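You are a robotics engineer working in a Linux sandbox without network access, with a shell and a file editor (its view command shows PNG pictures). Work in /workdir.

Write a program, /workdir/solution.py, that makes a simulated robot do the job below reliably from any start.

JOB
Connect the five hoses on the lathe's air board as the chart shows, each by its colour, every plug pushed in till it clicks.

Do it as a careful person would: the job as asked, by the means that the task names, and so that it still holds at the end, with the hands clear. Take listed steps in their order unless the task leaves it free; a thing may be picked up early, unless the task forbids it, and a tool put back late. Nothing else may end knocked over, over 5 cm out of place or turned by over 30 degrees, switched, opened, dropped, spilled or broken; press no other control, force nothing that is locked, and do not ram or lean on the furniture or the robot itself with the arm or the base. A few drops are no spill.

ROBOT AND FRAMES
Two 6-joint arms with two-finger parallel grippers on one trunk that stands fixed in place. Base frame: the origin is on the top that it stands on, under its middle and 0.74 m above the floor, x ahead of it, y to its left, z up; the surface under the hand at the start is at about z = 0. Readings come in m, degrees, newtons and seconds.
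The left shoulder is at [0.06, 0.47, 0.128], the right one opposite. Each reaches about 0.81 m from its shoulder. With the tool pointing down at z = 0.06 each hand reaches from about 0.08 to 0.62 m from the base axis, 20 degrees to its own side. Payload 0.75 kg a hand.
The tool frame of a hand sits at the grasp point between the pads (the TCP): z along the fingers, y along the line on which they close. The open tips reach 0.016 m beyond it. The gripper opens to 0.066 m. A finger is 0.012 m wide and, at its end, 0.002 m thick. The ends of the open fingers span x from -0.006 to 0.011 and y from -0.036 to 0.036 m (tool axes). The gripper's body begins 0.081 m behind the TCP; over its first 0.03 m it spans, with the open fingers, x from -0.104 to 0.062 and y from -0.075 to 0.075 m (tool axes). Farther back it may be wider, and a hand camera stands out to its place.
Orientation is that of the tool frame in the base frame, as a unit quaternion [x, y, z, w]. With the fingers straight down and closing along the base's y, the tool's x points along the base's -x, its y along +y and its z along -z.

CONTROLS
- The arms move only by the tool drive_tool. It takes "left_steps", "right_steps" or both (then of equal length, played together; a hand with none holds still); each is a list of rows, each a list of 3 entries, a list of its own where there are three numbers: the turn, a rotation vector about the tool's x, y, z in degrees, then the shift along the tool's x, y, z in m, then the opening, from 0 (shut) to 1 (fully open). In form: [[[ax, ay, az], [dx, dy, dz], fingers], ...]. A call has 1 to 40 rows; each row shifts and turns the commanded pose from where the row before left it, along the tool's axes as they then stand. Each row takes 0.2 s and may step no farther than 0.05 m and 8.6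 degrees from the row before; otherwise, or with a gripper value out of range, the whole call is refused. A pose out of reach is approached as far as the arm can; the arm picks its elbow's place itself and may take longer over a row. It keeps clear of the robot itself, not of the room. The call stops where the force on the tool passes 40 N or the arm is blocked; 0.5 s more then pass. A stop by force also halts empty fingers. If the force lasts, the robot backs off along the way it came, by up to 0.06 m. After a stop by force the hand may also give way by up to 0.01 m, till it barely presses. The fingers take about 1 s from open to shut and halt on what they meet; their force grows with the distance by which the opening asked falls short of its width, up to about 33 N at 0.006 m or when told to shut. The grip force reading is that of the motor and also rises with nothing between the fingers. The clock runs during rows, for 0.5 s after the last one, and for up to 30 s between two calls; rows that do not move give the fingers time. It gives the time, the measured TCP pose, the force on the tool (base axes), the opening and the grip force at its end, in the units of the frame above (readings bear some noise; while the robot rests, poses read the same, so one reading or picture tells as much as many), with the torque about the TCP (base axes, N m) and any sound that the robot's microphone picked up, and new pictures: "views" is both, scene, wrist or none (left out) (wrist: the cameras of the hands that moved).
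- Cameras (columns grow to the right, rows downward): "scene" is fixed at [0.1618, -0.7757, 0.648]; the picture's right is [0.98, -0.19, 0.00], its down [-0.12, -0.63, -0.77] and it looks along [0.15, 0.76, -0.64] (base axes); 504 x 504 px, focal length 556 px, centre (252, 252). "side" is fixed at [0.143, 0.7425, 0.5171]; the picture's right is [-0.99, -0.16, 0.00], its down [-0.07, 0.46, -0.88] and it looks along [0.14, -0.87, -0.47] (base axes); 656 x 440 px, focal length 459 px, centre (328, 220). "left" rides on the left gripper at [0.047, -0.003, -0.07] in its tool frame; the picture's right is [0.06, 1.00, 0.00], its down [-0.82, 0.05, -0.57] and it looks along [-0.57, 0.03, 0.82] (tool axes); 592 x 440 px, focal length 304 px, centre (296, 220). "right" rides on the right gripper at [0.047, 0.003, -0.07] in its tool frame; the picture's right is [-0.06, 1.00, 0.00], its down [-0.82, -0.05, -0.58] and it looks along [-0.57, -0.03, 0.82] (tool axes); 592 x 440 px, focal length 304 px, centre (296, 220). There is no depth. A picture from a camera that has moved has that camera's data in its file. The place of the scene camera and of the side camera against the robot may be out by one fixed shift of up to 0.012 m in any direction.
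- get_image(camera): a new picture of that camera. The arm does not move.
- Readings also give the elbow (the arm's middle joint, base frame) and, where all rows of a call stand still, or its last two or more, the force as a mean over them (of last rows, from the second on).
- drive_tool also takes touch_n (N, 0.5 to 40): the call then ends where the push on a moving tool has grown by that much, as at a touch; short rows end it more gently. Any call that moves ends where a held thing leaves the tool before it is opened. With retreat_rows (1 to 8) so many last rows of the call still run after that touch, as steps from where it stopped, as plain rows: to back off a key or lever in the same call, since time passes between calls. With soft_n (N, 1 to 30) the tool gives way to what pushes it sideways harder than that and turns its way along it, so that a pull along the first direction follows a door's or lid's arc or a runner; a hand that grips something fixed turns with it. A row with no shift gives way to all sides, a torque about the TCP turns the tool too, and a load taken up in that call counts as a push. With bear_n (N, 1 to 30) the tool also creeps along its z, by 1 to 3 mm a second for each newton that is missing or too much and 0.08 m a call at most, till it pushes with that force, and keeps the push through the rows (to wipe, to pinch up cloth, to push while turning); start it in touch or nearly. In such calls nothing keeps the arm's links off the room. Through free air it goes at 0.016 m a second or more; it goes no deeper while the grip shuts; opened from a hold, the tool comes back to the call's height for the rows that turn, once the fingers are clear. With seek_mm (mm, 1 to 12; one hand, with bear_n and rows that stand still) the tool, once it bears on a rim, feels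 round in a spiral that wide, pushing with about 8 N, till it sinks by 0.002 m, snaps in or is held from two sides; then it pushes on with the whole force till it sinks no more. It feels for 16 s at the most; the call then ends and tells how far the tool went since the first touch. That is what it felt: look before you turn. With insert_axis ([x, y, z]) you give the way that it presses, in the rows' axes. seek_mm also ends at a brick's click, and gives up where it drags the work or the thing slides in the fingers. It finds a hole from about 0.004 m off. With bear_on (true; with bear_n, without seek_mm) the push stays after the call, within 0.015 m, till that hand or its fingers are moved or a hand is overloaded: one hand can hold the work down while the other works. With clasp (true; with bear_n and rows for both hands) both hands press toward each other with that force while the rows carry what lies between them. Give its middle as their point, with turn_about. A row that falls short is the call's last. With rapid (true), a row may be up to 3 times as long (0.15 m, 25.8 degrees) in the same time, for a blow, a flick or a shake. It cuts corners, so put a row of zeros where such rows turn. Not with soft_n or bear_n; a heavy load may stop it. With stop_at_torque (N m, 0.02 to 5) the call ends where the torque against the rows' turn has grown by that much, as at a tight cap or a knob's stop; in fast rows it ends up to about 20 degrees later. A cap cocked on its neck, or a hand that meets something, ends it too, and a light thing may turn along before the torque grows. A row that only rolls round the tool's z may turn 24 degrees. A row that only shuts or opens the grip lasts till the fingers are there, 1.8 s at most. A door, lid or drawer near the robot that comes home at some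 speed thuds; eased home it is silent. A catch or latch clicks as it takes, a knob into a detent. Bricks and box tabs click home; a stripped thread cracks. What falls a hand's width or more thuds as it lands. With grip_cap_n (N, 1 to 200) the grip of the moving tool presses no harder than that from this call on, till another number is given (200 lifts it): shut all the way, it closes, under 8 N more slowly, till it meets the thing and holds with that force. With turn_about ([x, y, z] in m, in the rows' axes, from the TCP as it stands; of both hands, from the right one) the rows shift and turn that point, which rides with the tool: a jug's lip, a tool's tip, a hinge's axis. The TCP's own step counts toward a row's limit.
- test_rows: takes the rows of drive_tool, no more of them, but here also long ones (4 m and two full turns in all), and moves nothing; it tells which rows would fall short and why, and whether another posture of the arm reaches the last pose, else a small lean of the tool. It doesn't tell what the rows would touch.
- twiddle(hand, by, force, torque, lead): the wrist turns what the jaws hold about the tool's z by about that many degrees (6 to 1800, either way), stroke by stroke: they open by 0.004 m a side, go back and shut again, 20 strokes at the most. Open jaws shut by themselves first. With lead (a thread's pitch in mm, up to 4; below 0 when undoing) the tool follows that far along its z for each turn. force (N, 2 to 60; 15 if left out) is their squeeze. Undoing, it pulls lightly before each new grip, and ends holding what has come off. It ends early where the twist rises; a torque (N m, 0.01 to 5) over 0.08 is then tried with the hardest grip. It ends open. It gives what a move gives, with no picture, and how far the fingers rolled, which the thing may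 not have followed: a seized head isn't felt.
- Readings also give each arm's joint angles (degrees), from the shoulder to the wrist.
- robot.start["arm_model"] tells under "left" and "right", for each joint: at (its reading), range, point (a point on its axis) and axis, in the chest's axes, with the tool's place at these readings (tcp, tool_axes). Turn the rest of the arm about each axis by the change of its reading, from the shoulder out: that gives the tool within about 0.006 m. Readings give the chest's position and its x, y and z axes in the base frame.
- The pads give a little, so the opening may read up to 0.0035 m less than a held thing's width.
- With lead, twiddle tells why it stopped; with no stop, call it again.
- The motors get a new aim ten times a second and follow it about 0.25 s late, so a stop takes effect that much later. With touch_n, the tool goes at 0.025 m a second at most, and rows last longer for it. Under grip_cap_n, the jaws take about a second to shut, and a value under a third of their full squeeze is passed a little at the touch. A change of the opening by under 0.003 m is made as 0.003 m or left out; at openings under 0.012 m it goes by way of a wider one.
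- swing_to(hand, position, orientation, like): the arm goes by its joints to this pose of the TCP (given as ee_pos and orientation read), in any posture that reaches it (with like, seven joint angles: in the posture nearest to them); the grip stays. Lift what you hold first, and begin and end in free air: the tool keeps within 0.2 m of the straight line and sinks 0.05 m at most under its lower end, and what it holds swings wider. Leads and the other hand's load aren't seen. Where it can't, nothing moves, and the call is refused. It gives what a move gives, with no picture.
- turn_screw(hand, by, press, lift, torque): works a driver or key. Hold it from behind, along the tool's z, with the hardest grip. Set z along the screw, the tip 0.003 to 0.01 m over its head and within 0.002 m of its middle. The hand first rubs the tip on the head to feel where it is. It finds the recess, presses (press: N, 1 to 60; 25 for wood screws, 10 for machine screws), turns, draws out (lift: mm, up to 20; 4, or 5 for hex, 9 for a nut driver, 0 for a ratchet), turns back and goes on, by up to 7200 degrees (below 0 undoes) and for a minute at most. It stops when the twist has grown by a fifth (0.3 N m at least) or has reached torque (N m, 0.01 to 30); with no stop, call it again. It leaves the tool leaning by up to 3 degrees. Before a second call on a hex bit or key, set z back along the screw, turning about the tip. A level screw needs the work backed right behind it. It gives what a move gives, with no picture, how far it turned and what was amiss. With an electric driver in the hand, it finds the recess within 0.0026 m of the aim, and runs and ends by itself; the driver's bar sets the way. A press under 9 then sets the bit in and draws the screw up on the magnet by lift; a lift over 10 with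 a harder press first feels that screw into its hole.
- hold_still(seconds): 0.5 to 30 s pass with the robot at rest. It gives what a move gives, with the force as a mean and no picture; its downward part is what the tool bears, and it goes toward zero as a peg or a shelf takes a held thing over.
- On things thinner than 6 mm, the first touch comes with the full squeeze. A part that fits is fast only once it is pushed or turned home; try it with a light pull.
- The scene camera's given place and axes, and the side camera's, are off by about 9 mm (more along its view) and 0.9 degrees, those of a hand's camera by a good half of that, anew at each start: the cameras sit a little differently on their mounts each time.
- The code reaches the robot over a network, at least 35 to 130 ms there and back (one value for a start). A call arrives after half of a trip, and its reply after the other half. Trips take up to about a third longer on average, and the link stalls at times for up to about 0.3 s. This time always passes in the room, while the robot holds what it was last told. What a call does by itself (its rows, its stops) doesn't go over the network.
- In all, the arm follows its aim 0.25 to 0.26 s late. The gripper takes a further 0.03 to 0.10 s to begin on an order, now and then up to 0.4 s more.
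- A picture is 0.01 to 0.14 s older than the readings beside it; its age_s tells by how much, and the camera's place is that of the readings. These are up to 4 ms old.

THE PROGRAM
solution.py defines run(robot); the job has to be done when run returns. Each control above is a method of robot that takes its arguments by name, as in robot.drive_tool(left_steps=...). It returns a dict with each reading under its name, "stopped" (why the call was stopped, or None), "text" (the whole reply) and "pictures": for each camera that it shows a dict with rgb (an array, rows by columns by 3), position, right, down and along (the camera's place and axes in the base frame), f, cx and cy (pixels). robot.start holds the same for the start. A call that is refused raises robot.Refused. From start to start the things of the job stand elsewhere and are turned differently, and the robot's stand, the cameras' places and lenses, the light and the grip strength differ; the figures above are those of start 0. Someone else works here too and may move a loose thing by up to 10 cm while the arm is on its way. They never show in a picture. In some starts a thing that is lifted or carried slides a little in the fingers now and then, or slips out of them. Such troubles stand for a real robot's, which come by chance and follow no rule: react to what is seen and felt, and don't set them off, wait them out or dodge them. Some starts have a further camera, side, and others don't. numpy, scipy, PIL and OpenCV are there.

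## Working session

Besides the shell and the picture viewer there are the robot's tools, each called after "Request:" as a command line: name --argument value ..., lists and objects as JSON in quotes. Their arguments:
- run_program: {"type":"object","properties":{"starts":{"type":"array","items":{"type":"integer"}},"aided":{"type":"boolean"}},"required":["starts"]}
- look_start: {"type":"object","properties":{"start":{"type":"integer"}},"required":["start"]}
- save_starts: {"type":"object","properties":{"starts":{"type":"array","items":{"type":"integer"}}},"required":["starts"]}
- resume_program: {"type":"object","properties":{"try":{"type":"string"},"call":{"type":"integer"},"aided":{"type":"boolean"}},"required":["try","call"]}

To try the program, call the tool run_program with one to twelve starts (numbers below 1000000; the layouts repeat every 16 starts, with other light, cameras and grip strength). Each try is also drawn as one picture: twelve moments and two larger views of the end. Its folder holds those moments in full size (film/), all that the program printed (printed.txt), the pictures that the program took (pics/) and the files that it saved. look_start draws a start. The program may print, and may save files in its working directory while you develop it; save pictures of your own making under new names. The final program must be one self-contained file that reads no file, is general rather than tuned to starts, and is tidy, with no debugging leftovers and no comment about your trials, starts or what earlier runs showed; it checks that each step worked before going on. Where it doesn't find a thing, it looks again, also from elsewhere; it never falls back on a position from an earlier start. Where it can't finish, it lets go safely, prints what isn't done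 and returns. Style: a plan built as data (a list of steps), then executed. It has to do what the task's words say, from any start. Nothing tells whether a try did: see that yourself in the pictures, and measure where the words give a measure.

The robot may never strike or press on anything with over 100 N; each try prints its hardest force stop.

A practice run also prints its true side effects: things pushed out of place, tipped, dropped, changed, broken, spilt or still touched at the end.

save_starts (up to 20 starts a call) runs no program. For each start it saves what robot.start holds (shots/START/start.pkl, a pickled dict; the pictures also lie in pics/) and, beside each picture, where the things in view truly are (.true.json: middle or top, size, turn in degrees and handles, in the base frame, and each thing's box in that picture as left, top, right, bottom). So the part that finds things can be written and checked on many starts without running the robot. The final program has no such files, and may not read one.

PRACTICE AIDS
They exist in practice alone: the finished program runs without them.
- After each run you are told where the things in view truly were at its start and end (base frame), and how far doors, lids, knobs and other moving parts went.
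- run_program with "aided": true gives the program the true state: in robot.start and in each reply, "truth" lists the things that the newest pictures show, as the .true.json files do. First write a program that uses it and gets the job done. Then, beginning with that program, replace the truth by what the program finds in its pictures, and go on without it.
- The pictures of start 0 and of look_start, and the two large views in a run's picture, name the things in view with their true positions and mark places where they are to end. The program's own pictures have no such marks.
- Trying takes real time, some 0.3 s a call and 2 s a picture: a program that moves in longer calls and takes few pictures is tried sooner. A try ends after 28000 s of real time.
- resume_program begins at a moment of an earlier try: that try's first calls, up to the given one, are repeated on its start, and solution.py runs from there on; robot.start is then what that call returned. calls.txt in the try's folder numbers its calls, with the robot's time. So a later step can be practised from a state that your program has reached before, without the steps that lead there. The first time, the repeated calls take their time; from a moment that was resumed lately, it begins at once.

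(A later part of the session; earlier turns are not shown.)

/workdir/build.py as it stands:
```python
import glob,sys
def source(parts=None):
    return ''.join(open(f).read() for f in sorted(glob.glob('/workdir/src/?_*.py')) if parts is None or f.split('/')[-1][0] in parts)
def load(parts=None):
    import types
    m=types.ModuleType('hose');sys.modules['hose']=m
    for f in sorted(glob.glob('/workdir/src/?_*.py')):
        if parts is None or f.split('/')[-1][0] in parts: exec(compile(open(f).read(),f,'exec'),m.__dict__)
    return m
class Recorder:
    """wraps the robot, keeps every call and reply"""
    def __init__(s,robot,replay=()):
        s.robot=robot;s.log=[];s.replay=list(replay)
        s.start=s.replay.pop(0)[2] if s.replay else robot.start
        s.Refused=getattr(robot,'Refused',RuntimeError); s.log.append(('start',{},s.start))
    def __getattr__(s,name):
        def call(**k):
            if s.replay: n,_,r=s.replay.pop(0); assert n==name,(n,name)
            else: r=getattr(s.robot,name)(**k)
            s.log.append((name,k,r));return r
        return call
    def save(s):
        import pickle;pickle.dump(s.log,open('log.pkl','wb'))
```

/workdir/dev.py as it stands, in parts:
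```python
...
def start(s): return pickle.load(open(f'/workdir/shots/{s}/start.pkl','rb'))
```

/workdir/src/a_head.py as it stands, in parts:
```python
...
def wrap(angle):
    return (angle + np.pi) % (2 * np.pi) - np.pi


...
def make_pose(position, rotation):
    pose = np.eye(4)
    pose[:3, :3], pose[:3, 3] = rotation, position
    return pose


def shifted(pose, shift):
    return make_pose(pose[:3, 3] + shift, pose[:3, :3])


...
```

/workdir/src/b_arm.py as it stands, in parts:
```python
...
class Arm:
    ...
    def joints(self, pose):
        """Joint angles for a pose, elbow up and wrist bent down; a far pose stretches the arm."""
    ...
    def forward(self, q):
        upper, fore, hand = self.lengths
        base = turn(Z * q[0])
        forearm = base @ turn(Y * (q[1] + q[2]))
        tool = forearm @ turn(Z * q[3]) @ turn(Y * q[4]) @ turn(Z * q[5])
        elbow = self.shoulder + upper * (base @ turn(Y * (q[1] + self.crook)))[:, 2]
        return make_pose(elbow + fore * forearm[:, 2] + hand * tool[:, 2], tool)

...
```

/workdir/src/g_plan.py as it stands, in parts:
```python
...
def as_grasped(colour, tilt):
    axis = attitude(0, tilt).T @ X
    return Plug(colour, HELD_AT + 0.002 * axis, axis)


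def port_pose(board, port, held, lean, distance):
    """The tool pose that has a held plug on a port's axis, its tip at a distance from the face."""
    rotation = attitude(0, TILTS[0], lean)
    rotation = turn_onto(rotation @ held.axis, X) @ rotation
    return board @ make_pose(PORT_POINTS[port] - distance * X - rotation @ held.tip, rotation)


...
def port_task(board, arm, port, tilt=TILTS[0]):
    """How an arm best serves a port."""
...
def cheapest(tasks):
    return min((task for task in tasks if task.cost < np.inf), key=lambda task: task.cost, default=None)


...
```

```bash
cd /workdir && cat src/a_head.py src/b_arm.py
```

```text
"""Connect the five air hoses to the lathe's air board.

Every plug is found with a hand camera, taken by its sleeve, brought onto its
port's axis by looking at plug and port together, pushed home and checked.
Lengths are in metres and angles in radians; poses are 4 x 4 matrices.
"""
import itertools
from dataclasses import dataclass, replace
from functools import cached_property

import cv2
import numpy as np
from scipy import ndimage
from scipy.spatial.transform import Rotation

DEG = np.pi / 180
X, Y, Z = np.eye(3)

# The chart: which two ports each hose joins, left port first.
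CHART = {
    "blue": ("OUT", "SUPPLY"),
    "yellow": ("TEST", "GAUGE"),
    "white": ("VALVE", "P"),
    "red": ("A", "CLOSE"),
    "green": ("B", "OPEN"),
}

# The board in its own frame: x into the face, y to the left, z up from the bench.
PORT_Y = {"OUT": 0.290, "TEST": 0.210, "SUPPLY": 0.135, "GAUGE": 0.085, "VALVE": 0.035,
          "P": -0.035, "A": -0.085, "B": -0.135, "CLOSE": -0.220, "OPEN": -0.290}
PORT_Z = 0.046
HEXAGON_RADIUS = 0.0104
HOLE_RADIUS = 0.0044

# A plug along its axis, from the sleeve's middle towards the tip.
SLEEVE_HALF, SLEEVE_RADIUS = 0.013, 0.0075
TIP, STEM_RADIUS = 0.025, 0.0035
TAIL, FERRULE_RADIUS = -0.021, 0.005
HOSE_LENGTH, HOSE_RADIUS = 0.30, 0.0035
SEAT_DEPTH = 0.012  # how deep the stem goes into a port

MAX_GAP = 0.066
FINGERTIP, FINGERTIP_EDGE = 0.016, 0.008


class Setback(Exception):
    """A step did not work out; the plan is made anew."""


# ---------------------------------------------------------------- geometry

def unit(v):
    return v / np.linalg.norm(v, axis=-1, keepdims=True)


def wrap(angle):
    return (angle + np.pi) % (2 * np.pi) - np.pi


def turn(vector):
    return cv2.Rodrigues(np.asarray(vector, float))[0]


def turn_vector(rotation):
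    return Rotation.from_matrix(rotation).as_rotvec()


def turn_onto(a, b):
    """The smallest rotation that takes unit vector a to unit vector b."""
    axis = np.cross(a, b)
    sine = np.linalg.norm(axis)
    return turn(axis / max(sine, 1e-12) * np.arctan2(sine, a @ b))


def make_pose(position, rotation):
    pose = np.eye(4)
    pose[:3, :3], pose[:3, 3] = rotation, position
    return pose


def shifted(pose, shift):
    return make_pose(pose[:3, 3] + shift, pose[:3, :3])


def apply(pose, points):
    return np.asarray(points) @ pose[:3, :3].T + pose[:3, 3]


def heading(yaw):
    return np.array([np.cos(yaw), np.sin(yaw), 0.0])


def attitude(yaw, tilt, lean=0.0):
    """Tool orientation: fingers down, tilted towards `yaw`, leaning about that direction."""
    return turn(Z * yaw) @ turn(X * lean) @ turn(Y * (np.pi - tilt))


def attitude_angles(rotation):
    yaw, lean, pitch = Rotation.from_matrix(rotation @ turn(-Y * np.pi)).as_euler("ZXY")
    return np.array([yaw, -pitch, lean])


# ---------------------------------------------------------------- arms

class Arm:
    """One arm: its kinematics, the pose last commanded and the play of its joints."""

    # Half the angle by which each joint's aim can move before the joint follows.
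    PLAY = np.array([0.10, 0.75, 0.38, 0.12, 0.15, 0.10]) * DEG
    STIFFNESS = np.array([180.0, 200.0, 330.0, 75.0, 200.0, 20.0])  # N m / rad
    # Points of the hand, and how far each has to stay from the middle of the arm's foot.
    HAND = np.array([[-0.082, 0, -0.119, 0.132], [0.016, 0, -0.135, 0.16],
                     [0, 0.032, -0.05, 0.152], [0, -0.032, -0.05, 0.152]])

    def __init__(self, name, start):
        self.name = name
        self.side = 1 if name == "left" else -1
        model = start["arm_model"][name]
        points = np.array(model["point"])
        self.shoulder = points[1] + start["chest position"]
        upper = points[3] - points[1]
        self.lengths = np.linalg.norm([upper, points[5] - points[3], model["tcp"] - points[5]], axis=1)
        self.crook = np.arctan2(np.hypot(*upper[:2]), upper[2]) - model["at"][1] * DEG
        self.limits = np.delete(model["range"], 2, axis=0) * DEG
        self.read(start)
        self.aim = self.pose
        self.sag = np.zeros(6)
        self.opening = MAX_GAP

    def read(self, reply):
        rotation = Rotation.from_quat(reply[self.name + "_orientation"]).as_matrix()
        self.pose = make_pose(reply[self.name + "_ee_pos"], rotation)
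        self.gap = reply[self.name + "_finger_gap"]
        self.force = np.array(reply.get(self.name + "_mean force", reply[self.name + "_force"]))

    def joints(self, pose):
        """Joint angles for a pose, elbow up and wrist bent down; a far pose stretches the arm."""
        upper, fore, hand = self.lengths
        wrist = pose[:3, 3] - hand * pose[:3, 2] - self.shoulder
        span = min(np.linalg.norm(wrist), upper + fore)
        bend = np.arccos(np.clip((span ** 2 - upper ** 2 - fore ** 2) / (2 * upper * fore), -1, 1))
        lift = np.arctan2(np.hypot(*wrist[:2]), wrist[2]) \
            - np.arctan2(fore * np.sin(bend), upper + fore * np.cos(bend))
        azimuth = np.arctan2(wrist[1], wrist[0])
        w = (turn(Z * azimuth) @ turn(Y * (lift + bend))).T @ pose[:3, :3]
        return np.array([azimuth, lift - self.crook, bend + self.crook, np.arctan2(w[1, 2], w[0, 2]),
                         np.arccos(np.clip(w[2, 2], -1, 1)), np.arctan2(w[2, 1], -w[2, 0])])

    def forward(self, q):
        upper, fore, hand = self.lengths
        base = turn(Z * q[0])
        forearm = base @ turn(Y * (q[1] + q[2]))
        tool = forearm @ turn(Z * q[3]) @ turn(Y * q[4]) @ turn(Z * q[5])
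        elbow = self.shoulder + upper * (base @ turn(Y * (q[1] + self.crook)))[:, 2]
        return make_pose(elbow + fore * forearm[:, 2] + hand * tool[:, 2], tool)

    def margin(self, pose):
        """The angle by which a pose keeps off joint limits, a stretched elbow and a straight wrist."""
        q = self.joints(pose)
        return min((q - self.limits[:, 0]).min(), (self.limits[:, 1] - q).min(),
                   q[2] - self.crook - 20 * DEG, q[4] - 12 * DEG)

    def foot_room(self, pose):
        """The distance by which a pose keeps the hand off the arm's own foot."""
        foot = np.r_[self.shoulder[:2], 0.03]
        return np.min(np.linalg.norm(apply(pose, self.HAND[:, :3]) - foot, axis=1) - self.HAND[:, 3])

    def angles(self, pose):
        """Yaw, tilt and lean of a pose, the yaw unwrapped as this arm's wrist takes it."""
        angles = attitude_angles(pose[:3, :3])
        q = self.joints(pose)
        about = q[0] - q[5]
        angles[0] = about + wrap(angles[0] - about)
        return angles

    def line(self, start, end, stride):
        """Poses from start to end, one for each row of the drive."""
        a, b = self.angles(start), self.angles(end)
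        shift = end[:3, 3] - start[:3, 3]
        count = int(np.ceil(max(np.linalg.norm(shift) / stride, np.linalg.norm(b - a) / (7 * DEG), 0.5)))
        return [make_pose(start[:3, 3] + shift * t, attitude(*(a + (b - a) * t)))
                for t in np.arange(1, count + 1) / count]

    def aims(self, goals, stride):
        """Poses to command so that the tool, in spite of the play, passes through the goals."""
        path = [self.pose]
        for goal in goals:
            path += self.line(path[-1], goal, stride)
        q = np.array([self.joints(pose) for pose in path])
        q[1:] = np.clip(q[1:], self.limits[:, 0] + 2 * DEG, self.limits[:, 1] - 2 * DEG)
        lead = np.clip(wrap(self.joints(self.aim) - q[0]) - self.sag, -self.PLAY, self.PLAY)
        aims = []
        for i in range(1, len(q)):
            step = wrap(q[i] - q[i - 1])
            lead = np.where(np.abs(step) > 0.02 * DEG, np.sign(step) * self.PLAY, lead)
            if i == 1 and stride < 0.02:
                aims.append(self.forward(q[0] + self.sag + lead))
            aims.append(self.forward(q[i] + self.sag + lead))
        return aims

    def pushing_aims(self, pose, way, forces):
        """Poses to command so that the tool, going along `way` and held up at a pose, exerts these forces."""
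        q = self.joints(pose)
        levers = np.array([(self.forward(q + 1e-4 * e) - pose)[:3, 3] for e in np.eye(6)]) / 1e-4
        onward = self.sag + np.sign(wrap(self.joints(shifted(pose, 0.002 * way)) - q)) * self.PLAY
        return [self.forward(q + onward + levers @ force / self.STIFFNESS) for force in forces]

    def rows(self, aims):
        rows = []
        for aim in aims:
            spin = turn_vector(self.aim[:3, :3].T @ aim[:3, :3])
            shift = aim[:3, 3] - self.aim[:3, 3]
            count = int(max(np.linalg.norm(spin) / (8.5 * DEG), np.linalg.norm(shift) / 0.049)) + 1
            for i in range(count):
                axes = self.aim[:3, :3] @ turn(spin * i / count)
                rows.append([(spin / count / DEG).tolist(), (axes.T @ shift / count).tolist(), self.fingers()])
            self.aim = aim
        return rows

    def fingers(self):
        return float(np.clip(self.opening / MAX_GAP, 0, 1))

    def learn_sag(self, last_step):
        """After a free move, update where the middle of each joint's play lies."""
        lead = wrap(self.joints(self.aim) - self.joints(self.pose))
        self.sag = np.where(np.abs(last_step) > 0.12 * DEG, lead - np.sign(last_step) * self.PLAY,
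                            np.clip(self.sag, lead - self.PLAY, lead + self.PLAY))


class Drive:
    """Moves the arms and keeps their readings and latest pictures."""

    def __init__(self, robot):
        self.robot = robot
        self.arms = [Arm(name, robot.start) for name in ("left", "right")]
        self.pictures = dict(robot.start["pictures"])
        self.clicked = False  # whether a click was heard since this was last cleared

    def read(self, reply):
        self.pictures.update(reply["pictures"])
        self.clicked |= any(word in str(reply.get("heard")) for word in ("snap", "click"))
        for arm in self.arms:
            arm.read(reply)

    def send(self, rows, look):
        """Play rows ({arm: rows}); returns why the robot stopped short, if it did."""
        count = max(map(len, rows.values()))
        for first in range(0, count, 40):
            last = min(first + 40, count)
            steps = {arm.name + "_steps": (own + [self.rest(arm)] * count)[first:last]
                     for arm, own in rows.items()}
            reply = self.robot.drive_tool(**steps, views="wrist" if look and last == count else "none")
            self.read(reply)
            trouble = reply["stopped"] or next((key for key in reply if "out of reach" in key), None)
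            if trouble:
                for arm in rows:
                    arm.aim, arm.sag = arm.pose, np.zeros(6)
                    if look and (reply["stopped"] or last < count):
                        self.pictures.update(self.robot.get_image(camera=arm.name)["pictures"])
                return trouble
        return None

    @staticmethod
    def rest(arm):
        return [[0, 0, 0], [0, 0, 0], arm.fingers()]

    def move(self, routes, stride=0.04, look=True, free=True):
        """Take arms through their goals ({arm: poses}); `free` says that nothing is touched."""
        rows, before = {}, {}
        for arm, goals in routes.items():
            path = [arm.pose] + arm.line(([arm.pose] + goals)[-2], goals[-1], stride)
            before[arm] = arm.joints(path[max(0, len(path) - 4)])
            rows[arm] = arm.rows(arm.aims(goals, stride)) + [self.rest(arm)] * look
        trouble = self.send(rows, look)
        if free and not trouble:
            for arm in routes:
                arm.learn_sag(wrap(arm.joints(arm.pose) - before[arm]))
        return trouble

    def reaches(self, arm, goals):
        """Whether an arm can pass through these goals without meeting a limit or the robot itself."""
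        path = [arm.aim]
        for goal in goals:
            path += arm.line(path[-1], goal, 1.0)[::-4][::-1]
        steps = [np.linalg.inv(a) @ b for a, b in zip(path, path[1:])]
        rows = [[(turn_vector(step[:3, :3]) / DEG).tolist(), step[:3, 3].tolist(), 0.6] for step in steps]
        try:
            return "fall short" not in self.robot.test_rows(**{arm.name + "_steps": rows})["text"]
        except self.robot.Refused:
            return False

    def wait(self, seconds):
        self.read(self.robot.hold_still(seconds=seconds))

    def grip(self, arm, opening, look=False):
        arm.opening = opening
        return self.send({arm: [self.rest(arm)]}, look)

    def push(self, arm, pose, way, forces):
        """Exert these forces, one after the other, where the tool is held up at a pose."""
        return self.send({arm: arm.rows(arm.pushing_aims(pose, way, forces))}, False)

    def seek(self, arm, way):
        """Feel round for a hole, pressing along `way` (tool axes)."""
        self.read(self.robot.drive_tool(**{arm.name + "_steps": [self.rest(arm)] * 2},
                                        bear_n=10, seek_mm=4, insert_axis=way.tolist()))
        arm.aim = arm.pose

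    def relax(self, arm, look=False):
        """Stop pushing: aim at where the arm is."""
        aim = arm.forward(arm.joints(arm.pose) + arm.sag)
        return self.send({arm: arm.rows(arm.line(arm.aim, aim, 0.006)) + [self.rest(arm)] * look}, look)
```

```bash
cd /workdir && cat src/g_plan.py; cat exp7.py; cat rep.py st2.py
```

```text
# ---------------------------------------------------------------- choosing what to do

HELD_AT = np.array([0.0, 0.0, 0.012])  # where the sleeve is held, in the tool frame
TILTS = np.array([20, 12, 28, 35]) * DEG
LEANS = np.array([0, 10, -10, 20, -20, 28, -28]) * DEG
SHIFT_TILTS = np.array([0, -15, -30, 15, 40]) * DEG
SHIFT_LEANS = np.r_[LEANS, 35 * DEG, -35 * DEG]
LOOK_DISTANCE = 0.032  # from a plug's tip to its port when both are looked at
LOOP_REACH = 0.18  # how far a connected hose stands out from the board
LAY_YAWS = np.arange(-60, 61, 7.5) * DEG
COLOUR_OF = {port: colour for colour, ports in CHART.items() for port in ports}


@dataclass(eq=False)
class Task:
    """A port, the arm that serves it, and how that arm takes and holds the plug."""
    arm: Arm
    port: str
    plug: Plug = None  # where the plug lies; None if it is in the port
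    tilt: float = TILTS[0]
    lean: float = 0.0
    port_lean: float = 0.0
    lay_yaw: float = None  # the way in which a first end's hose is laid out behind it
    only_shift: bool = False  # the plug is just moved to where it can be taken properly
    cost: float = 0.0
    held: Plug = None  # the plug in the tool frame

    @property
    def colour(self):
        return COLOUR_OF[self.port]


def other_port(port):
    return next(name for name in CHART[COLOUR_OF[port]] if name != port)


def grasp_pose(plug, tilt, lean):
    rotation = attitude(plug.yaw, tilt, lean)
    return make_pose(plug.centre - 0.002 * plug.axis - rotation @ HELD_AT, rotation)


def hover_pose(bench, task):
    """Where to look at a plug from before taking it: steeply from above, if there is room for that."""
    steep = shifted(grasp_pose(task.plug, task.tilt - 18 * DEG, task.lean), 0.085 * Z)
    if strain(task.arm, [steep]) < 0.5 and bench.fits(steep, 0.045):
        return steep
    plain = grasp_pose(task.plug, task.tilt, task.lean)
    return shifted(plain, -0.085 * plain[:3, 2])


def lifting_route(board, tool):
    """Up from the bench and clear of the board."""
    rise = max(0.02, 0.095 - tool[2, 3]) * Z
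    return [shifted(tool, rise / 2), shifted(tool, rise + min(0, board[0, 3] - 0.1 - tool[0, 3]) * X)]


def as_grasped(colour, tilt):
    axis = attitude(0, tilt).T @ X
    return Plug(colour, HELD_AT + 0.002 * axis, axis)


def port_pose(board, port, held, lean, distance):
    """The tool pose that has a held plug on a port's axis, its tip at a distance from the face."""
    rotation = attitude(0, TILTS[0], lean)
    rotation = turn_onto(rotation @ held.axis, X) @ rotation
    return board @ make_pose(PORT_POINTS[port] - distance * X - rotation @ held.tip, rotation)


def hanging_pose(board, port, tilt, yaw):
    """The tool pose, high before a port, in which the hose hangs free behind its plug."""
    return board @ make_pose(PORT_Y[port] * Y - 0.21 * heading(yaw) + 0.32 * Z, attitude(yaw, min(tilt, TILTS[0])))


def arrival_pose(board, task):
    return shifted(port_pose(board, task.port, as_grasped("", task.tilt), task.port_lean, 0.065), 0.04 * Z)


def outline(bench, task):
    """The poses that a task on a lying plug passes through."""
    hover, grasp = hover_pose(bench, task), grasp_pose(task.plug, task.tilt, task.lean)
    poses = [shifted(hover, 0.06 * Z), hover, shifted(grasp, 0.028 * Z), shifted(grasp, -0.004 * Z)]
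    if task.only_shift:
        return poses
    poses += lifting_route(bench.board, grasp)
    if task.lay_yaw is not None:
        poses.append(hanging_pose(bench.board, task.port, task.tilt, task.lay_yaw))
    return poses + [arrival_pose(bench.board, task)]


def opening_for(room):
    return np.clip(2 * room - 0.008, 0.020, 0.032)


def strain(arm, poses):
    """A cost for working near the limits of an arm; infinite beyond them."""
    margin, room = min(map(arm.margin, poses)), min(map(arm.foot_room, poses))
    if margin < 3 * DEG or room < -0.008:
        return np.inf
    return ramp(margin, 20 * DEG, 0) ** 2 + 3 * ramp(room, 0.025, -0.008) ** 2


def grasp_cost(bench, arm, plug, tilt, lean):
    pose = grasp_pose(plug, tilt, lean)
    if not bench.fits(pose, 0.028):
        return np.inf
    return strain(arm, [pose, shifted(pose, 0.09 * Z)]) + (lean / (20 * DEG)) ** 2 + abs(tilt - TILTS[0]) / (25 * DEG)


def port_task(board, arm, port, tilt=TILTS[0]):
    """How an arm best serves a port."""
    def cost(lean):
        seated, before = (port_pose(board, port, as_grasped("", tilt), lean, distance)
                          for distance in (-SEAT_DEPTH, LOOK_DISTANCE))
        return strain(arm, [seated, shifted(before, 0.06 * Z)]) + 0.5 * (lean / (20 * DEG)) ** 2

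    lean = min(LEANS[:5], key=cost)
    return Task(arm, port, tilt=tilt, port_lean=lean, cost=cost(lean))


def cheapest(tasks):
    return min((task for task in tasks if task.cost < np.inf), key=lambda task: task.cost, default=None)


def ways_to_connect(bench, arms, plug, port, second_end):
    """Tasks that take a lying plug to a port; a second end should bend its hose into a plain U."""
    for arm, tilt in itertools.product(arms, TILTS):
        task = port_task(bench.board, arm, port, tilt)
        seated = port_pose(bench.board, port, as_grasped("", tilt), task.port_lean, 0)
        for lean in LEANS if task.cost < np.inf else []:
            cost = task.cost + grasp_cost(bench, arm, plug, tilt, lean)
            if second_end and cost < np.inf:
                swing = arm.angles(seated)[0] - arm.angles(grasp_pose(plug, tilt, lean))[0]
                clockwise = plug.yaw % (2 * np.pi) + swing < np.pi
                cost += 2.5 * (clockwise != (PORT_Y[port] > PORT_Y[other_port(port)]))
            yield replace(task, plug=plug, lean=lean, cost=cost)


def ways_to_shift(bench, arms, plug, port):
    """Tasks that take a plug in whatever way there is room for, to lay it down in the open."""
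    for arm, tilt, lean in itertools.product(arms, SHIFT_TILTS, SHIFT_LEANS):
        cost = 3 + grasp_cost(bench, arm, plug, tilt, lean) - 0.7 * abs(tilt - TILTS[0]) / (25 * DEG)
        yield Task(arm, port, plug, tilt, lean, only_shift=True, cost=cost)


def laying_costs(bench, arms, port):
    """For each way of laying a hose out from a port, how hard its other end will be to connect."""
    costs = []
    for yaw in LAY_YAWS:
        way = -heading(yaw)
        end = Plug(COLOUR_OF[port], PORT_Y[port] * Y + (HOSE_LENGTH + 0.045) * way, way).moved(bench.board)
        end.centre[2] = SLEEVE_RADIUS
        task = cheapest(ways_to_connect(bench, arms, end, other_port(port), True))
        costs.append(min(task.cost if task else 6, 6) + 0.5 * (bench.room(end, 0.025) < 0.025))
    return ndimage.gaussian_filter1d(costs, 1.2, mode="nearest") + (LAY_YAWS / (45 * DEG)) ** 2


def plan_laying(bench, arms, port, tasks, history):
    """Give each task on a first end its way of laying the hose out, and add the cost of that."""
    costs = laying_costs(bench, arms, port)
    for old in history:
        if old.port == port and old.lay_yaw is not None:
            costs += 0.7 * (np.abs(LAY_YAWS - old.lay_yaw) < 10 * DEG)
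    poses = [hanging_pose(bench.board, port, TILTS[0], yaw) for yaw in LAY_YAWS]
    strains = {arm: [min(strain(arm, [pose]), 5) for pose in poses] for arm in arms}
    for task in tasks:
        if task.only_shift:
            task.cost += costs.min()
        else:
            own = costs + strains[task.arm]
            task.lay_yaw, task.cost = LAY_YAWS[own.argmin()], task.cost + own.min()


def covered(bench, plug, colours):
    """Whether a plug lies under the loop that one of these hoses makes once it is connected."""
    x, y, _ = apply(np.linalg.inv(bench.board), plug.centre)
    return x > -LOOP_REACH and any(PORT_Y[CHART[colour][1]] - 0.03 < y < PORT_Y[CHART[colour][0]] + 0.03
                                   for colour in colours if colour != plug.colour)


def order_cost(bench, colour, looped):
    """Hoses that would end under the others' loops go first, and so do those near the board."""
    def buried(hose, colours):
        return sum(covered(bench, plug, colours) for plug in bench.loose(hose)) ** 2

    from_board = bench.board[0, 3] - np.mean([plug.centre[0] for plug in bench.loose(colour)])
    return 12 * min(from_board, LOOP_REACH) - 1.5 * buried(colour, CHART) \
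        + sum(buried(other, looped | {colour}) for other in CHART.keys() - looped - {colour})


def lying_cost(bench, plug, looped):
    """A cost for a plug that is hard to get at or was not seen well."""
    return 2 * ramp(bench.room(plug), 0.02, 0.008) + (bench.room(plug, 0.035) < SLEEVE_RADIUS) \
        + 3 * ramp(plug.match, 0.58, GOOD_MATCH) + 3 * covered(bench, plug, looped)


def repeat_cost(task, old):
    """A cost for trying again what has been tried on the same hose."""
    if task.plug is None or old.plug is None:
        return 8 * (task.plug is old.plug)
    same_place = np.linalg.norm(task.plug.centre - old.plug.centre) < 0.02
    same_grasp = (task.arm, task.tilt, task.lean) == (old.arm, old.tilt, old.lean)
    return same_place * (4 + 2 * same_grasp) + (task.only_shift and old.only_shift)


def tasks_for(bench, arms, port, plugged, looped, history):
    """All ways to get on with a port whose hose is not yet in both its ports.

    A hose that is in one port is finished first. If its loose end cannot be taken,
    the other end is drawn out again so that the hose can be laid out anew.
    """
    second_end = other_port(port) in plugged
    tasks = []
    if port in plugged:
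        tasks = [replace(task, cost=task.cost - 14) for task in (port_task(bench.board, arm, port) for arm in arms)]
    else:
        for plug in bench.loose(COLOUR_OF[port]):
            ways = list(ways_to_connect(bench, arms, plug, port, second_end))
            if not second_end:
                ways += ways_to_shift(bench, arms, plug, port)
            cost = lying_cost(bench, plug, looped) + (-30 if second_end else order_cost(bench, plug.colour, looped))
            tasks += [replace(task, cost=task.cost + cost) for task in ways]
    tasks = [task for task in tasks if task.cost < np.inf]
    if tasks and not second_end:
        plan_laying(bench, arms, port, tasks, history)
    for task in tasks:
        task.cost += sum(repeat_cost(task, old) for old in history if old.colour == task.colour)
    return tasks


def ranked_tasks(bench, arms, plugged, history):
    """Everything that could be done next, the best first."""
    looped = {colour for colour, ports in CHART.items() if plugged.issuperset(ports)}
    return sorted((task for port in PORT_Y if COLOUR_OF[port] not in looped
                   for task in tasks_for(bench, arms, port, plugged, looped, history)), key=lambda task: task.cost)
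import numpy as np
def main(H,R):
    old=H.Job.urge;rock=H.ROCKING.copy();n=[0]
    def urge(s,arm,pose,way):
        n[0]+=1;k=(0,1,1,0)[n[0]%4] if arm.opening==0 else 1
        H.ROCKING=rock*k;H.log('rock',k);old(s,arm,pose,way)
    H.Job.urge=urge;H.run(R)
"""summary of runs: python3 rep.py 015"""
import sys,glob,re,os,numpy as np
def vec(l,k=0): return np.array(list(map(float,re.findall(r'\(([^)]*)\)',l)[k].split())))
for d in sorted(x for a in sys.argv[1:] for x in glob.glob(f'/workdir/runs/{a}*')):
    if not os.path.exists(d+'/o.txt'): continue
    T=[l for l in open(d+'/o.txt').read().split('\n') if len(l.split())>1];o=[];ver=False;n=0
    for l,nx in zip(T,T[1:]+['0 end']):
        w=l.split()
        if w[1]=='task': ver=False;o.append(f'|{w[0]}:'+'*'*('shift' in l)+'U'*('(0.0 0.0 0.0)' in l)+f'{w[2][0]}{w[3]}'+(f'/{float(w[8]):.0f}' if float(w[8]) else '')+' ')
        elif w[1]=='wiggled': o.append('w')
        elif w[1]=='rejected': o.append('r')
        elif w[1]=='shoulder': o.append(' sh')
        elif w[1]=='urge':
            n+=1
            if nx.split()[1]!='urge': o.append(f"{n}{'C' if 'True' in l else 'x'}{'STOP' if 'STOP' in l else ''}");n=0
        elif w[1]=='depth': o.append(' %.1f'%(float(w[3])*1000)+'?'*(float(w[4])<.42))
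        elif w[1]=='SETBACK': o.append(' !'+' '.join(w[2:])[:75]+' ')
        elif w[1]=='verify': o.append((f'|{w[0]}:V' if not ver else ''));ver=True
        elif w[1] in('left',): o.append('|'+l[:70]+' ')
        elif not w[0].isdigit(): o.append('\n'+l)
    print(d.split('/')[-1],''.join(o))
import sys,glob,re,numpy as np
def vec(l,k=0): return np.array(list(map(float,re.findall(r'\(([^)]*)\)',l)[k].split())))
for d in sorted(x for a in sys.argv[1:] for x in glob.glob(f'/workdir/runs/{a}*')):
    o=''
    for l in open(d+'/o.txt').read().split('\n'):
        w=l.split()
        if len(w)<2: continue
        f=lambda v:','.join('%.1f'%x for x in v)
        if w[1]=='task': o+=f'\n{w[0]} {w[2][0]}{w[3]}'
        elif w[1]=='held': ax=vec(l,1)
        elif w[1]=='in': o+=f' in({f(vec(l))})'
        elif w[1]=='wiggled': o+=f' W({f(vec(l))})'
        elif w[1]=='rock': o+=' R'+w[2]
        elif w[1]=='shoulder': o+='\n      SH'
        elif w[1]=='urge': o+=' %.0f/%.1f'%(np.linalg.norm(vec(l)),float(w[6])*1000+15)+'C'*('True' in l)+'S'*('STOP' in l)
    print(d[14:],o)
```

```bash
cd /workdir && python3 st2.py 022; python3 rep.py 022
```

```text
022_start14 
9 rOPEN in(-3.2,-0.2,0.6) W(2.0,-0.0,4.0) R1 26/8.6 26/8.8 26/9.0 33/9.8 31/10.6 37/10.9 27/11.2 28/11.6 27/14.4 32/15.9C
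43 rB in(-2.3,0.1,0.9) W(5.9,1.4,1.7) R1 10/6.2 13/6.2 16/6.1 21/6.1 20/6.2 23/6.6 30/7.7 33/9.4 36/10.5 29/11.9 33/12.9 29/14.9
82 rB in(2.8,-0.4,2.1) W(9.3,0.4,-0.5) R0 21/17.3C
108 rP in(3.7,-0.3,1.7) R0 26/6.9 27/7.0 31/7.2 25/7.5 29/8.3 36/9.7 37/10.0 27/10.1 26/12.1 33/13.7C
149 rVALVE in(3.8,0.2,1.8) R1 21/5.7 27/5.8 33/6.2 35/6.5 35/6.6 33/6.6 39/6.7 30/6.7 37/6.7 23/6.7 24/6.8 1/7.0S
      SH R1 15/7.0 24/7.2 16/7.2 20/7.2 24/7.2 36/7.2 27/7.3 25/7.4 29/7.4 2/13.4CS
201 lTEST
213 lTEST in(2.1,0.1,1.8) W(10.1,-0.4,0.7) R0 15/12.8C
239 lGAUGE in(3.0,-0.4,1.3) W(5.7,-0.6,1.0) R0 11/5.4 15/5.3 13/5.3 16/5.3 25/5.4 22/6.8 21/7.3 17/7.3 20/7.6 34/8.3 32/8.4 26/8.4 in(-0.3,-0.3,4.1) W(-0.0,-7.8,7.0) in(0.0,2.1,-0.1) W(4.5,-0.0,1.4) R1 18/4.9 29/6.6 10/7.6 16/8.1 21/8.5 38/8.7 17/8.6 28/8.8 21/9.0 31/9.3 36/9.3 29/9.3
      SH R1 13/8.4 14/8.6 18/8.7 21/8.8 20/8.9 22/8.9 29/9.0 35/9.1 30/9.2 27/9.6 6/13.3CS
327 lOUT in(2.4,-0.5,1.8) W(9.6,-0.8,-0.0) R0 21/10.8C
353 lSUPPLY in(3.6,-0.2,1.3) R0 30/6.3 28/6.7 29/7.1 30/7.5 25/8.1 31/8.6 30/12.4C
384 rCLOSE in(2.3,0.2,2.2) W(11.1,0.5,0.1) R1
408 rA in(2.5,0.2,2.0) W(8.6,1.1,-1.5) R1 12/9.0 15/9.0 16/9.0 20/9.1 26/9.1 27/9.1 29/9.5 29/13.4C
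022_start2 
9 rCLOSE in(3.3,0.3,1.7) R1 25/7.0 24/7.1 26/7.1 30/7.3 36/7.5 35/7.9 29/8.0 38/8.2 30/8.3 38/8.4 30/8.5 36/8.8
      SH R1 15/8.4 17/8.5 22/8.6 26/8.7 30/8.7 34/8.8 33/8.9 36/9.0 28/12.7C
60 rA in(5.6,0.4,1.4) R0 23/6.4 24/6.5 22/7.4 27/7.8 29/8.5 25/12.1C
89 rP in(4.9,0.2,1.0) R0 19/7.0 16/7.4 20/8.0 18/8.6 26/9.1 24/9.7 24/13.2C
122 rVALVE in(6.3,0.1,0.8) R1 20/6.9 22/7.0 22/7.2 22/7.7 23/8.6 25/9.3 27/13.3C
149 lTEST in(4.9,-0.4,1.8) R1 22/6.0 22/6.1 22/6.5 20/6.9 29/7.3 29/8.1 28/11.7C
      SH R1 9/11.5 15/11.7 18/11.8 20/11.9 20/12.0 26/11.9 30/12.0 35/12.3 33/12.4 32/12.4 37/12.6 35/12.5
197 lGAUGE in(4.7,0.0,2.1) R0 19/5.3 21/5.4 22/5.5 21/5.9 27/6.2 29/6.5 30/7.5 37/7.7 36/8.1 34/8.3 31/12.1C
228 lOUT in(3.0,-0.8,1.1) W(8.7,-1.0,-1.6) R1 37/9.3 34/9.3 32/9.4 37/9.5 38/9.6 35/9.7 31/9.7 37/9.8 35/10.0 35/10.0 33/10.1 34/10.3
      SH R1 20/8.3 22/8.5 23/8.8 21/10.7C
281 lSUPPLY in(4.9,-0.1,1.3) R0 21/5.7 19/5.8 17/6.1 21/6.4 29/7.2 33/7.7 30/8.2 30/12.0C
310 rOPEN in(3.0,-0.0,2.0) W(11.1,0.0,0.7) R0
335 rB in(4.9,0.1,1.7) R1 21/6.3 23/6.4 24/6.5 29/6.6 34/7.2 30/7.3 35/7.5 33/7.7 34/8.2 38/8.4 30/8.5 34/8.7
      SH R1 17/8.8 16/8.7 21/8.8 24/8.9 28/9.0 29/9.1 28/13.2C
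022_start9 
9 rP in(5.4,-0.1,1.6) R1 24/6.6 14/7.0 21/7.3 24/7.8 29/8.1 26/9.5 32/10.5 4/10.4S
      SH R1 17/9.6 15/9.8 11/10.0 21/10.0 23/10.1 26/10.1 31/13.5C
55 rVALVE in(3.8,-0.3,1.3) R0 26/6.3 28/6.4 21/6.5 18/7.0 33/7.7 29/8.0 27/9.0 28/13.2C
84 rOPEN in(3.5,0.2,2.3) R0 22/8.0 25/8.1 28/8.2 29/8.4 28/8.8 34/9.4 24/13.4C
115 rB in(2.9,0.4,1.6) W(8.8,1.0,-0.5) R1 17/9.4 16/9.4 21/9.4 21/9.5 26/9.6 23/10.7 27/12.1C
147 lTEST in(1.8,1.7,1.6) W(8.2,-0.4,0.2) R1 19/8.3 16/8.3 22/8.3 22/8.4 27/8.4 26/8.5 35/8.6 29/8.7 35/9.3 29/9.6 35/10.5 31/11.2
      SH R1 11/7.6 15/7.7 22/7.7 23/7.8 28/7.9 27/8.0 29/10.7 29/14.8C
202 lGAUGE in(6.9,-0.3,0.7) R0 22/7.3 26/7.4 22/7.6 19/8.0 30/8.6 25/9.6 27/10.1 34/14.0C
233 lOUT in(2.4,0.1,1.3) W(10.5,0.0,-0.8) R1 17/14.5C
258 lSUPPLY in(4.6,0.5,1.7) R1 18/6.7 22/6.8 19/7.2 25/7.3 29/8.2 31/8.8 27/13.1C
286 rCLOSE in(2.6,0.3,2.3) W(10.2,0.4,0.4) R0 17/10.4 18/10.4 20/11.0 25/11.5 24/12.6 24/14.3C
316 rA in(3.8,-0.1,1.3) R0 20/6.5 22/6.9 24/7.3 26/7.8 29/8.6 23/12.4C
022_start14 |9:rOPEN w10C 11.6|43:rB/20 w12x !the green plug sits badly in the fingers  8.2? 10.8? 6.8? !port B is empty |82:rB w1C 12.3|108:rP/-10 10C 13.1|149:rVALVE 12xSTOP 7.2 sh10CSTOP 12.0|201:*lTEST |213:lTEST w1C 13.1|239:lGAUGE w12xww12x 7.9 sh11CSTOP 13.3|327:lOUT w1C 11.0|353:lSUPPLY 7C 12.5|384:rCLOSE w 13.5|408:rA w8C 13.4|435:V 10.9 12.1 12.5 13.4 12.4 12.4 12.5 11.6 11.8|447 left [] 
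022_start2 |9:rCLOSE 12x 8.0 sh9C 12.8|60:rA 6C 13.0|89:rP/-28 7C 10.7|122:rVALVE 7C 10.5?|149:lTEST 7C 9.9 sh12x 11.9|197:lGAUGE 11C 13.1|228:lOUT/-10 w12x 8.3 sh4C 11.1|281:lSUPPLY 8C 11.9|310:rOPEN w 11.9|335:rB 12x 8.4 sh7C 12.3|379:V 11.3 11.2 12.1 13.0 11.6 12.4 13.2 13.3 11.8|391 left [] 
022_start9 |9:rP 8xSTOP 9.0 sh7C 12.5|55:rVALVE 8C 11.8|84:rOPEN 7C 11.5|115:rB w7C 11.9|147:lTEST w12x 4.9 sh8C 13.5|202:lGAUGE 8C 13.0|233:lOUT w1C 11.9|258:lSUPPLY 7C 12.1|286:rCLOSE w6C 13.7|316:rA 6C 13.5|338:V 11.8 13.3 12.0 12.7 11.9 12.1 11.8 13.5 11.9|350 left [] 
```

```bash
cd /workdir && cat src/e_cal.py; cat exp6.py; ls runs | tail -20
```

```text
# ---------------------------------------------------------------- calibration

PORT_POINTS = {name: np.array([0, y, PORT_Z]) for name, y in PORT_Y.items()}


def nudge(step):
    return make_pose(step[:3], turn(step[3:]))


class Calibration:
    """A Kalman filter over the board's pose and, for each arm, its joints' and its camera's errors.

    The last six entries are the error of the one picture that is being taken in.
    """

    BOARD, PICTURE = slice(0, 3), slice(27, 33)
    PICTURE_SPREAD = np.array([0.0006] * 3 + [0.25 * DEG] * 3)

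    def __init__(self, arms, pictures):
        arm_spread = [*np.array([0.7, 1.0, 1.0, 2.5, 2.5, 2.5]) * DEG, 0.005, 0.005, 0.005, *[0.6 * DEG] * 3]
        self.state = np.zeros(33)
        self.covariance = np.diag(np.r_[0.05, 0.03, 2 * DEG, arm_spread, arm_spread, self.PICTURE_SPREAD] ** 2)
        self.first = {arm: 3 + 12 * i for i, arm in enumerate(arms)}
        self.mounts = {arm: np.linalg.inv(arm.pose) @ camera_pose(pictures[arm.name]) for arm in arms}

    def board(self, state=None):
        x, y, yaw = (self.state if state is None else state)[self.BOARD]
        return make_pose([x, y, 0], turn(Z * yaw))

    def port(self, name):
        return apply(self.board(), PORT_POINTS[name])

    def own(self, arm, state=None):
        """An arm's joint errors and its camera's error."""
        return (self.state if state is None else state)[self.first[arm]:][:12].reshape(2, 6)

    def mount(self, arm, state=None):
        return self.mounts[arm] @ nudge(self.own(arm, state)[1])

    def tool(self, arm, state=None):
        """Where the tool truly is."""
        return arm.forward(arm.joints(arm.pose) + self.own(arm, state)[0])

    def reading(self, arm, pose):
        """What the arm reads when its tool is truly at a pose."""
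        return arm.forward(arm.joints(pose) - self.own(arm)[0])

    def tool_in_picture(self, arm, state=None):
        return self.tool(arm, state) @ nudge((self.state if state is None else state)[self.PICTURE])

    def camera(self, arm, state=None):
        return self.tool_in_picture(arm, state) @ self.mount(arm, state)

    def new_picture(self):
        self.state[self.PICTURE] = 0
        self.covariance[self.PICTURE] = self.covariance[:, self.PICTURE] = 0
        self.covariance[self.PICTURE, self.PICTURE] = np.diag(self.PICTURE_SPREAD ** 2)

    @staticmethod
    def linearised(predict, state):
        value = predict(state).ravel()
        return value, np.array([predict(state + 1e-5 * e).ravel() - value for e in np.eye(len(state))]).T / 1e-5

    def update(self, predict, pixels, noise):
        state, noise = self.state, np.diag(np.repeat(noise, 2) ** 2)
        for _ in range(3):
            value, slope = self.linearised(predict, state)
            gain = np.linalg.solve(slope @ self.covariance @ slope.T + noise, slope @ self.covariance).T
            state = self.state + gain @ (np.ravel(pixels) - value + slope @ (state - self.state))
        self.state = state
        self.covariance = self.covariance - gain @ slope @ self.covariance
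        self.covariance = (self.covariance + self.covariance.T) / 2

    def take_fingertips(self, arm, views):
        tips = np.array([[FINGERTIP_EDGE, side * (arm.gap / 2 + 0.001), FINGERTIP] for side in (-1, 1)])
        self.update(lambda state: views[0].project(tips, self.mount(arm, state)), fingertip_pixels(views), [1, 1])

    def take_ports(self, arm, view, found, needed, plugged):
        """Match hexagons to ports, take in the largest set that agrees, and return those ports' names."""
        if len(found) < needed:
            return []
        names = np.array(list(PORT_POINTS))
        noise = np.array([0.4 + 12 * max(0, 0.88 - match) for match, _ in found])
        ports = np.array(list(PORT_POINTS.values()))
        pixels = view.project(apply(self.board(), [point for _, point in found]))

        def predict(state):
            return view.project(apply(self.board(state), ports), self.camera(arm, state))

        value, slope = self.linearised(predict, self.state)
        value, spread = value.reshape(-1, 2), slope @ self.covariance @ slope.T

        def cost(pairs):
            rows = [2 * port + i for _, port in pairs for i in (0, 1)]
            miss = np.ravel([pixels[hexagon] - value[port] for hexagon, port in pairs])
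            scatter = np.diag([noise[hexagon] ** 2 for hexagon, _ in pairs for _ in (0, 1)])
            return miss @ np.linalg.solve(spread[np.ix_(rows, rows)] + scatter, miss) - 20 * len(pairs)

        ahead = (apply(self.board(), ports) - view.eye) @ view.pose[:3, 2] > 0.04
        showing = np.flatnonzero(ahead & ~np.isin(names, list(plugged)))
        likely = [pair for pair in itertools.product(range(len(found)), showing) if cost([pair]) < 0]
        best = []
        for seed in likely:
            pairs = [seed]
            while True:
                grown = min((pairs + [pair] for pair in likely if all(pair[0] != h and pair[1] != p for h, p in pairs)),
                            key=cost, default=pairs)
                if cost(grown) >= cost(pairs):
                    break
                pairs = grown
            best = min(best, pairs, key=cost) if best else pairs
        if len(best) < needed:
            return []
        hexagon, port = np.array(best).T
        self.update(lambda state: predict(state)[port], pixels[hexagon], noise[hexagon])
        view.pose = self.camera(arm)
        return list(names[port])
import numpy as np
class Done(Exception): pass
def main(H,R):
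    D=H.DEG;old=H.Job.carry
    def end(job,task,tag):
        r=R.get_image(camera='scene');t=job.tool(task.arm)[:3,3]
        P=[np.array(x['centre']+[x['tilt']/1000]) for x in r['truth'] if x['name']==task.colour+' hose plug']
        H.log(tag,t,[p for p in P if np.linalg.norm(p[:3]-t)>.05],task.arm.gap)
    def carry(job,task):
        if R.replay: return old(job,task)
        arm=task.arm;job.move({arm:[H.shifted(job.tool(arm),.09*H.Z)]},look=False)
        for z,back,extra,side in ((.28,.21,0,0),(.32,.21,0,1),(.36,.21,0,0),(.36,.21,0,1),(.34,.25,0,0),(.34,.25,0,1),(.32,.21,0,0),(.36,.17,0,0)):
            yaw=-22.5*D
            job.move({arm:[H.make_pose([.22,.0,.15],H.attitude(80*D,20*D))] if side==0 else [H.make_pose([.22,-.42,.15],H.attitude(-60*D,20*D))]},look=False,free=False)
            pose=job.board@H.make_pose(H.PORT_Y[task.port]*H.Y-back*H.heading(yaw)+z*H.Z,H.attitude(yaw,task.tilt+extra*D))
            H.log('---',z,back,side,arm.margin(pose)/D)
            H.log(job.move({arm:[pose]},stride=.03,look=False,free=False));end(job,task,'hang')
            job.move({arm:[H.shifted(job.at_port(task,.065),.04*H.Z),job.at_port(task,.01)]},stride=.03,look=False,free=False);end(job,task,'laid')
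            job.move({arm:[H.shifted(job.at_port(task,.07),.09*H.Z)]},look=False,free=False)
        raise Done
    H.CONNECT[2]=carry
    try: H.run(R)
    except Done: pass
012_start20
013_start0
014_start0
015_start0
015_start1
015_start14
015_start2
016_start14
017_start0
017_start10
017_start14
017_start2
018_start0
019_start2
020_start2
021_start2
022_start14
022_start2
022_start9
portviews.pkl
```

```bash
cd /workdir && cat > z.py <<'E'
import build,pickle,numpy as np
H=build.load();np.set_printoptions(precision=1,suppress=True)
st=pickle.load(open('shots/0/start.pkl','rb')) if __import__('os').path.exists('shots/0/start.pkl') else None
arms=[H.Arm(n,st) for n in('left','right')]
board=H.make_pose([.43,-.06,0],np.eye(3))
for port in H.PORT_Y:
    t=H.cheapest(H.port_task(board,a,port) for a in arms);a=t.arm
    pose=H.port_pose(board,port,H.as_grasped('',t.tilt),t.port_lean,-.0065)
    q=a.joints(pose);J=np.array([(a.forward(q+1e-4*e)-pose)[:3,3] for e in np.eye(6)])/1e-4
    C=J.T@np.diag(1/a.STIFFNESS)@J
    dq=H.wrap(a.joints(H.shifted(pose,.0085*H.X))-q)
    F=np.linalg.solve(C,J.T@dq)
    fr=[np.linalg.solve(C,J.T@(a.PLAY*e)) for e in np.eye(6)[:3]]
    print(port,a.name,'F for 8.5mm',F,'dq',dq/H.DEG,'fric',*fr)
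E
ls shots | head -30; python3 z.py
```

```text
0
1
10
11
12
13
14
15
16
17
18
19
2
20
21
22
23
24
25
26
27
28
29
3
30
31
34
4
41
5
OUT left F for 8.5mm [19.4 -7.9 -9.1] dq [ 0.9  1.  -1.5 -0.4  0.2  1.2] fric [ 0.4  0.5 -0. ] [ 3.7 -2.3 -6.6] [-3.3  2.4  0.1]
TEST left F for 8.5mm [16.2 -9.4 -6.9] dq [ 0.9  0.9 -1.5 -0.4  0.3  1.2] fric [ 0.4  0.4 -0. ] [ 3.  -2.5 -5.8] [-2.9  2.8  0.1]
SUPPLY left F for 8.5mm [ 14.2 -10.8  -5.4] dq [ 0.8  0.9 -1.6 -0.3  0.4  1.1] fric [ 0.4  0.3 -0. ] [ 2.5 -2.6 -5.1] [-2.6  3.1 -0. ]
GAUGE left F for 8.5mm [ 13.4 -12.1  -4.8] dq [ 0.8  1.  -1.8 -0.2  0.5  1.1] fric [ 0.4  0.3 -0. ] [ 2.2 -2.6 -4.7] [-2.3  3.2 -0.1]
VALVE right F for 8.5mm [13.4 12.1 -4.8] dq [-0.8  1.  -1.8  0.2  0.5 -1.1] fric [-0.4  0.3  0. ] [ 2.2  2.6 -4.7] [-2.3 -3.2 -0.1]
P right F for 8.5mm [14.6 10.4 -5.8] dq [-0.8  0.9 -1.6  0.3  0.4 -1.1] fric [-0.4  0.3  0. ] [ 2.6  2.6 -5.3] [-2.6 -3.   0. ]
A right F for 8.5mm [16.   9.5 -6.7] dq [-0.9  0.9 -1.5  0.3  0.3 -1.2] fric [-0.4  0.4  0. ] [ 3.   2.5 -5.7] [-2.9 -2.8  0.1]
B right F for 8.5mm [17.9  8.6 -8. ] dq [-0.9  1.  -1.5  0.4  0.2 -1.2] fric [-0.4  0.4  0. ] [ 3.4  2.4 -6.2] [-3.1 -2.6  0.1]
CLOSE right F for 8.5mm [ 21.7   6.7 -10.8] dq [-0.8  1.1 -1.6  0.5  0.2 -1.2] fric [-0.4  0.5  0. ] [ 4.2  2.1 -7.1] [-3.6 -2.   0.1]
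OPEN right F for 8.5mm [ 24.7   4.5 -13.4] dq [-0.6  1.3 -1.6  0.4  0.2 -1. ] fric [-0.3  0.6  0. ] [ 4.9  1.5 -7.8] [-3.9 -1.4  0.2]
```

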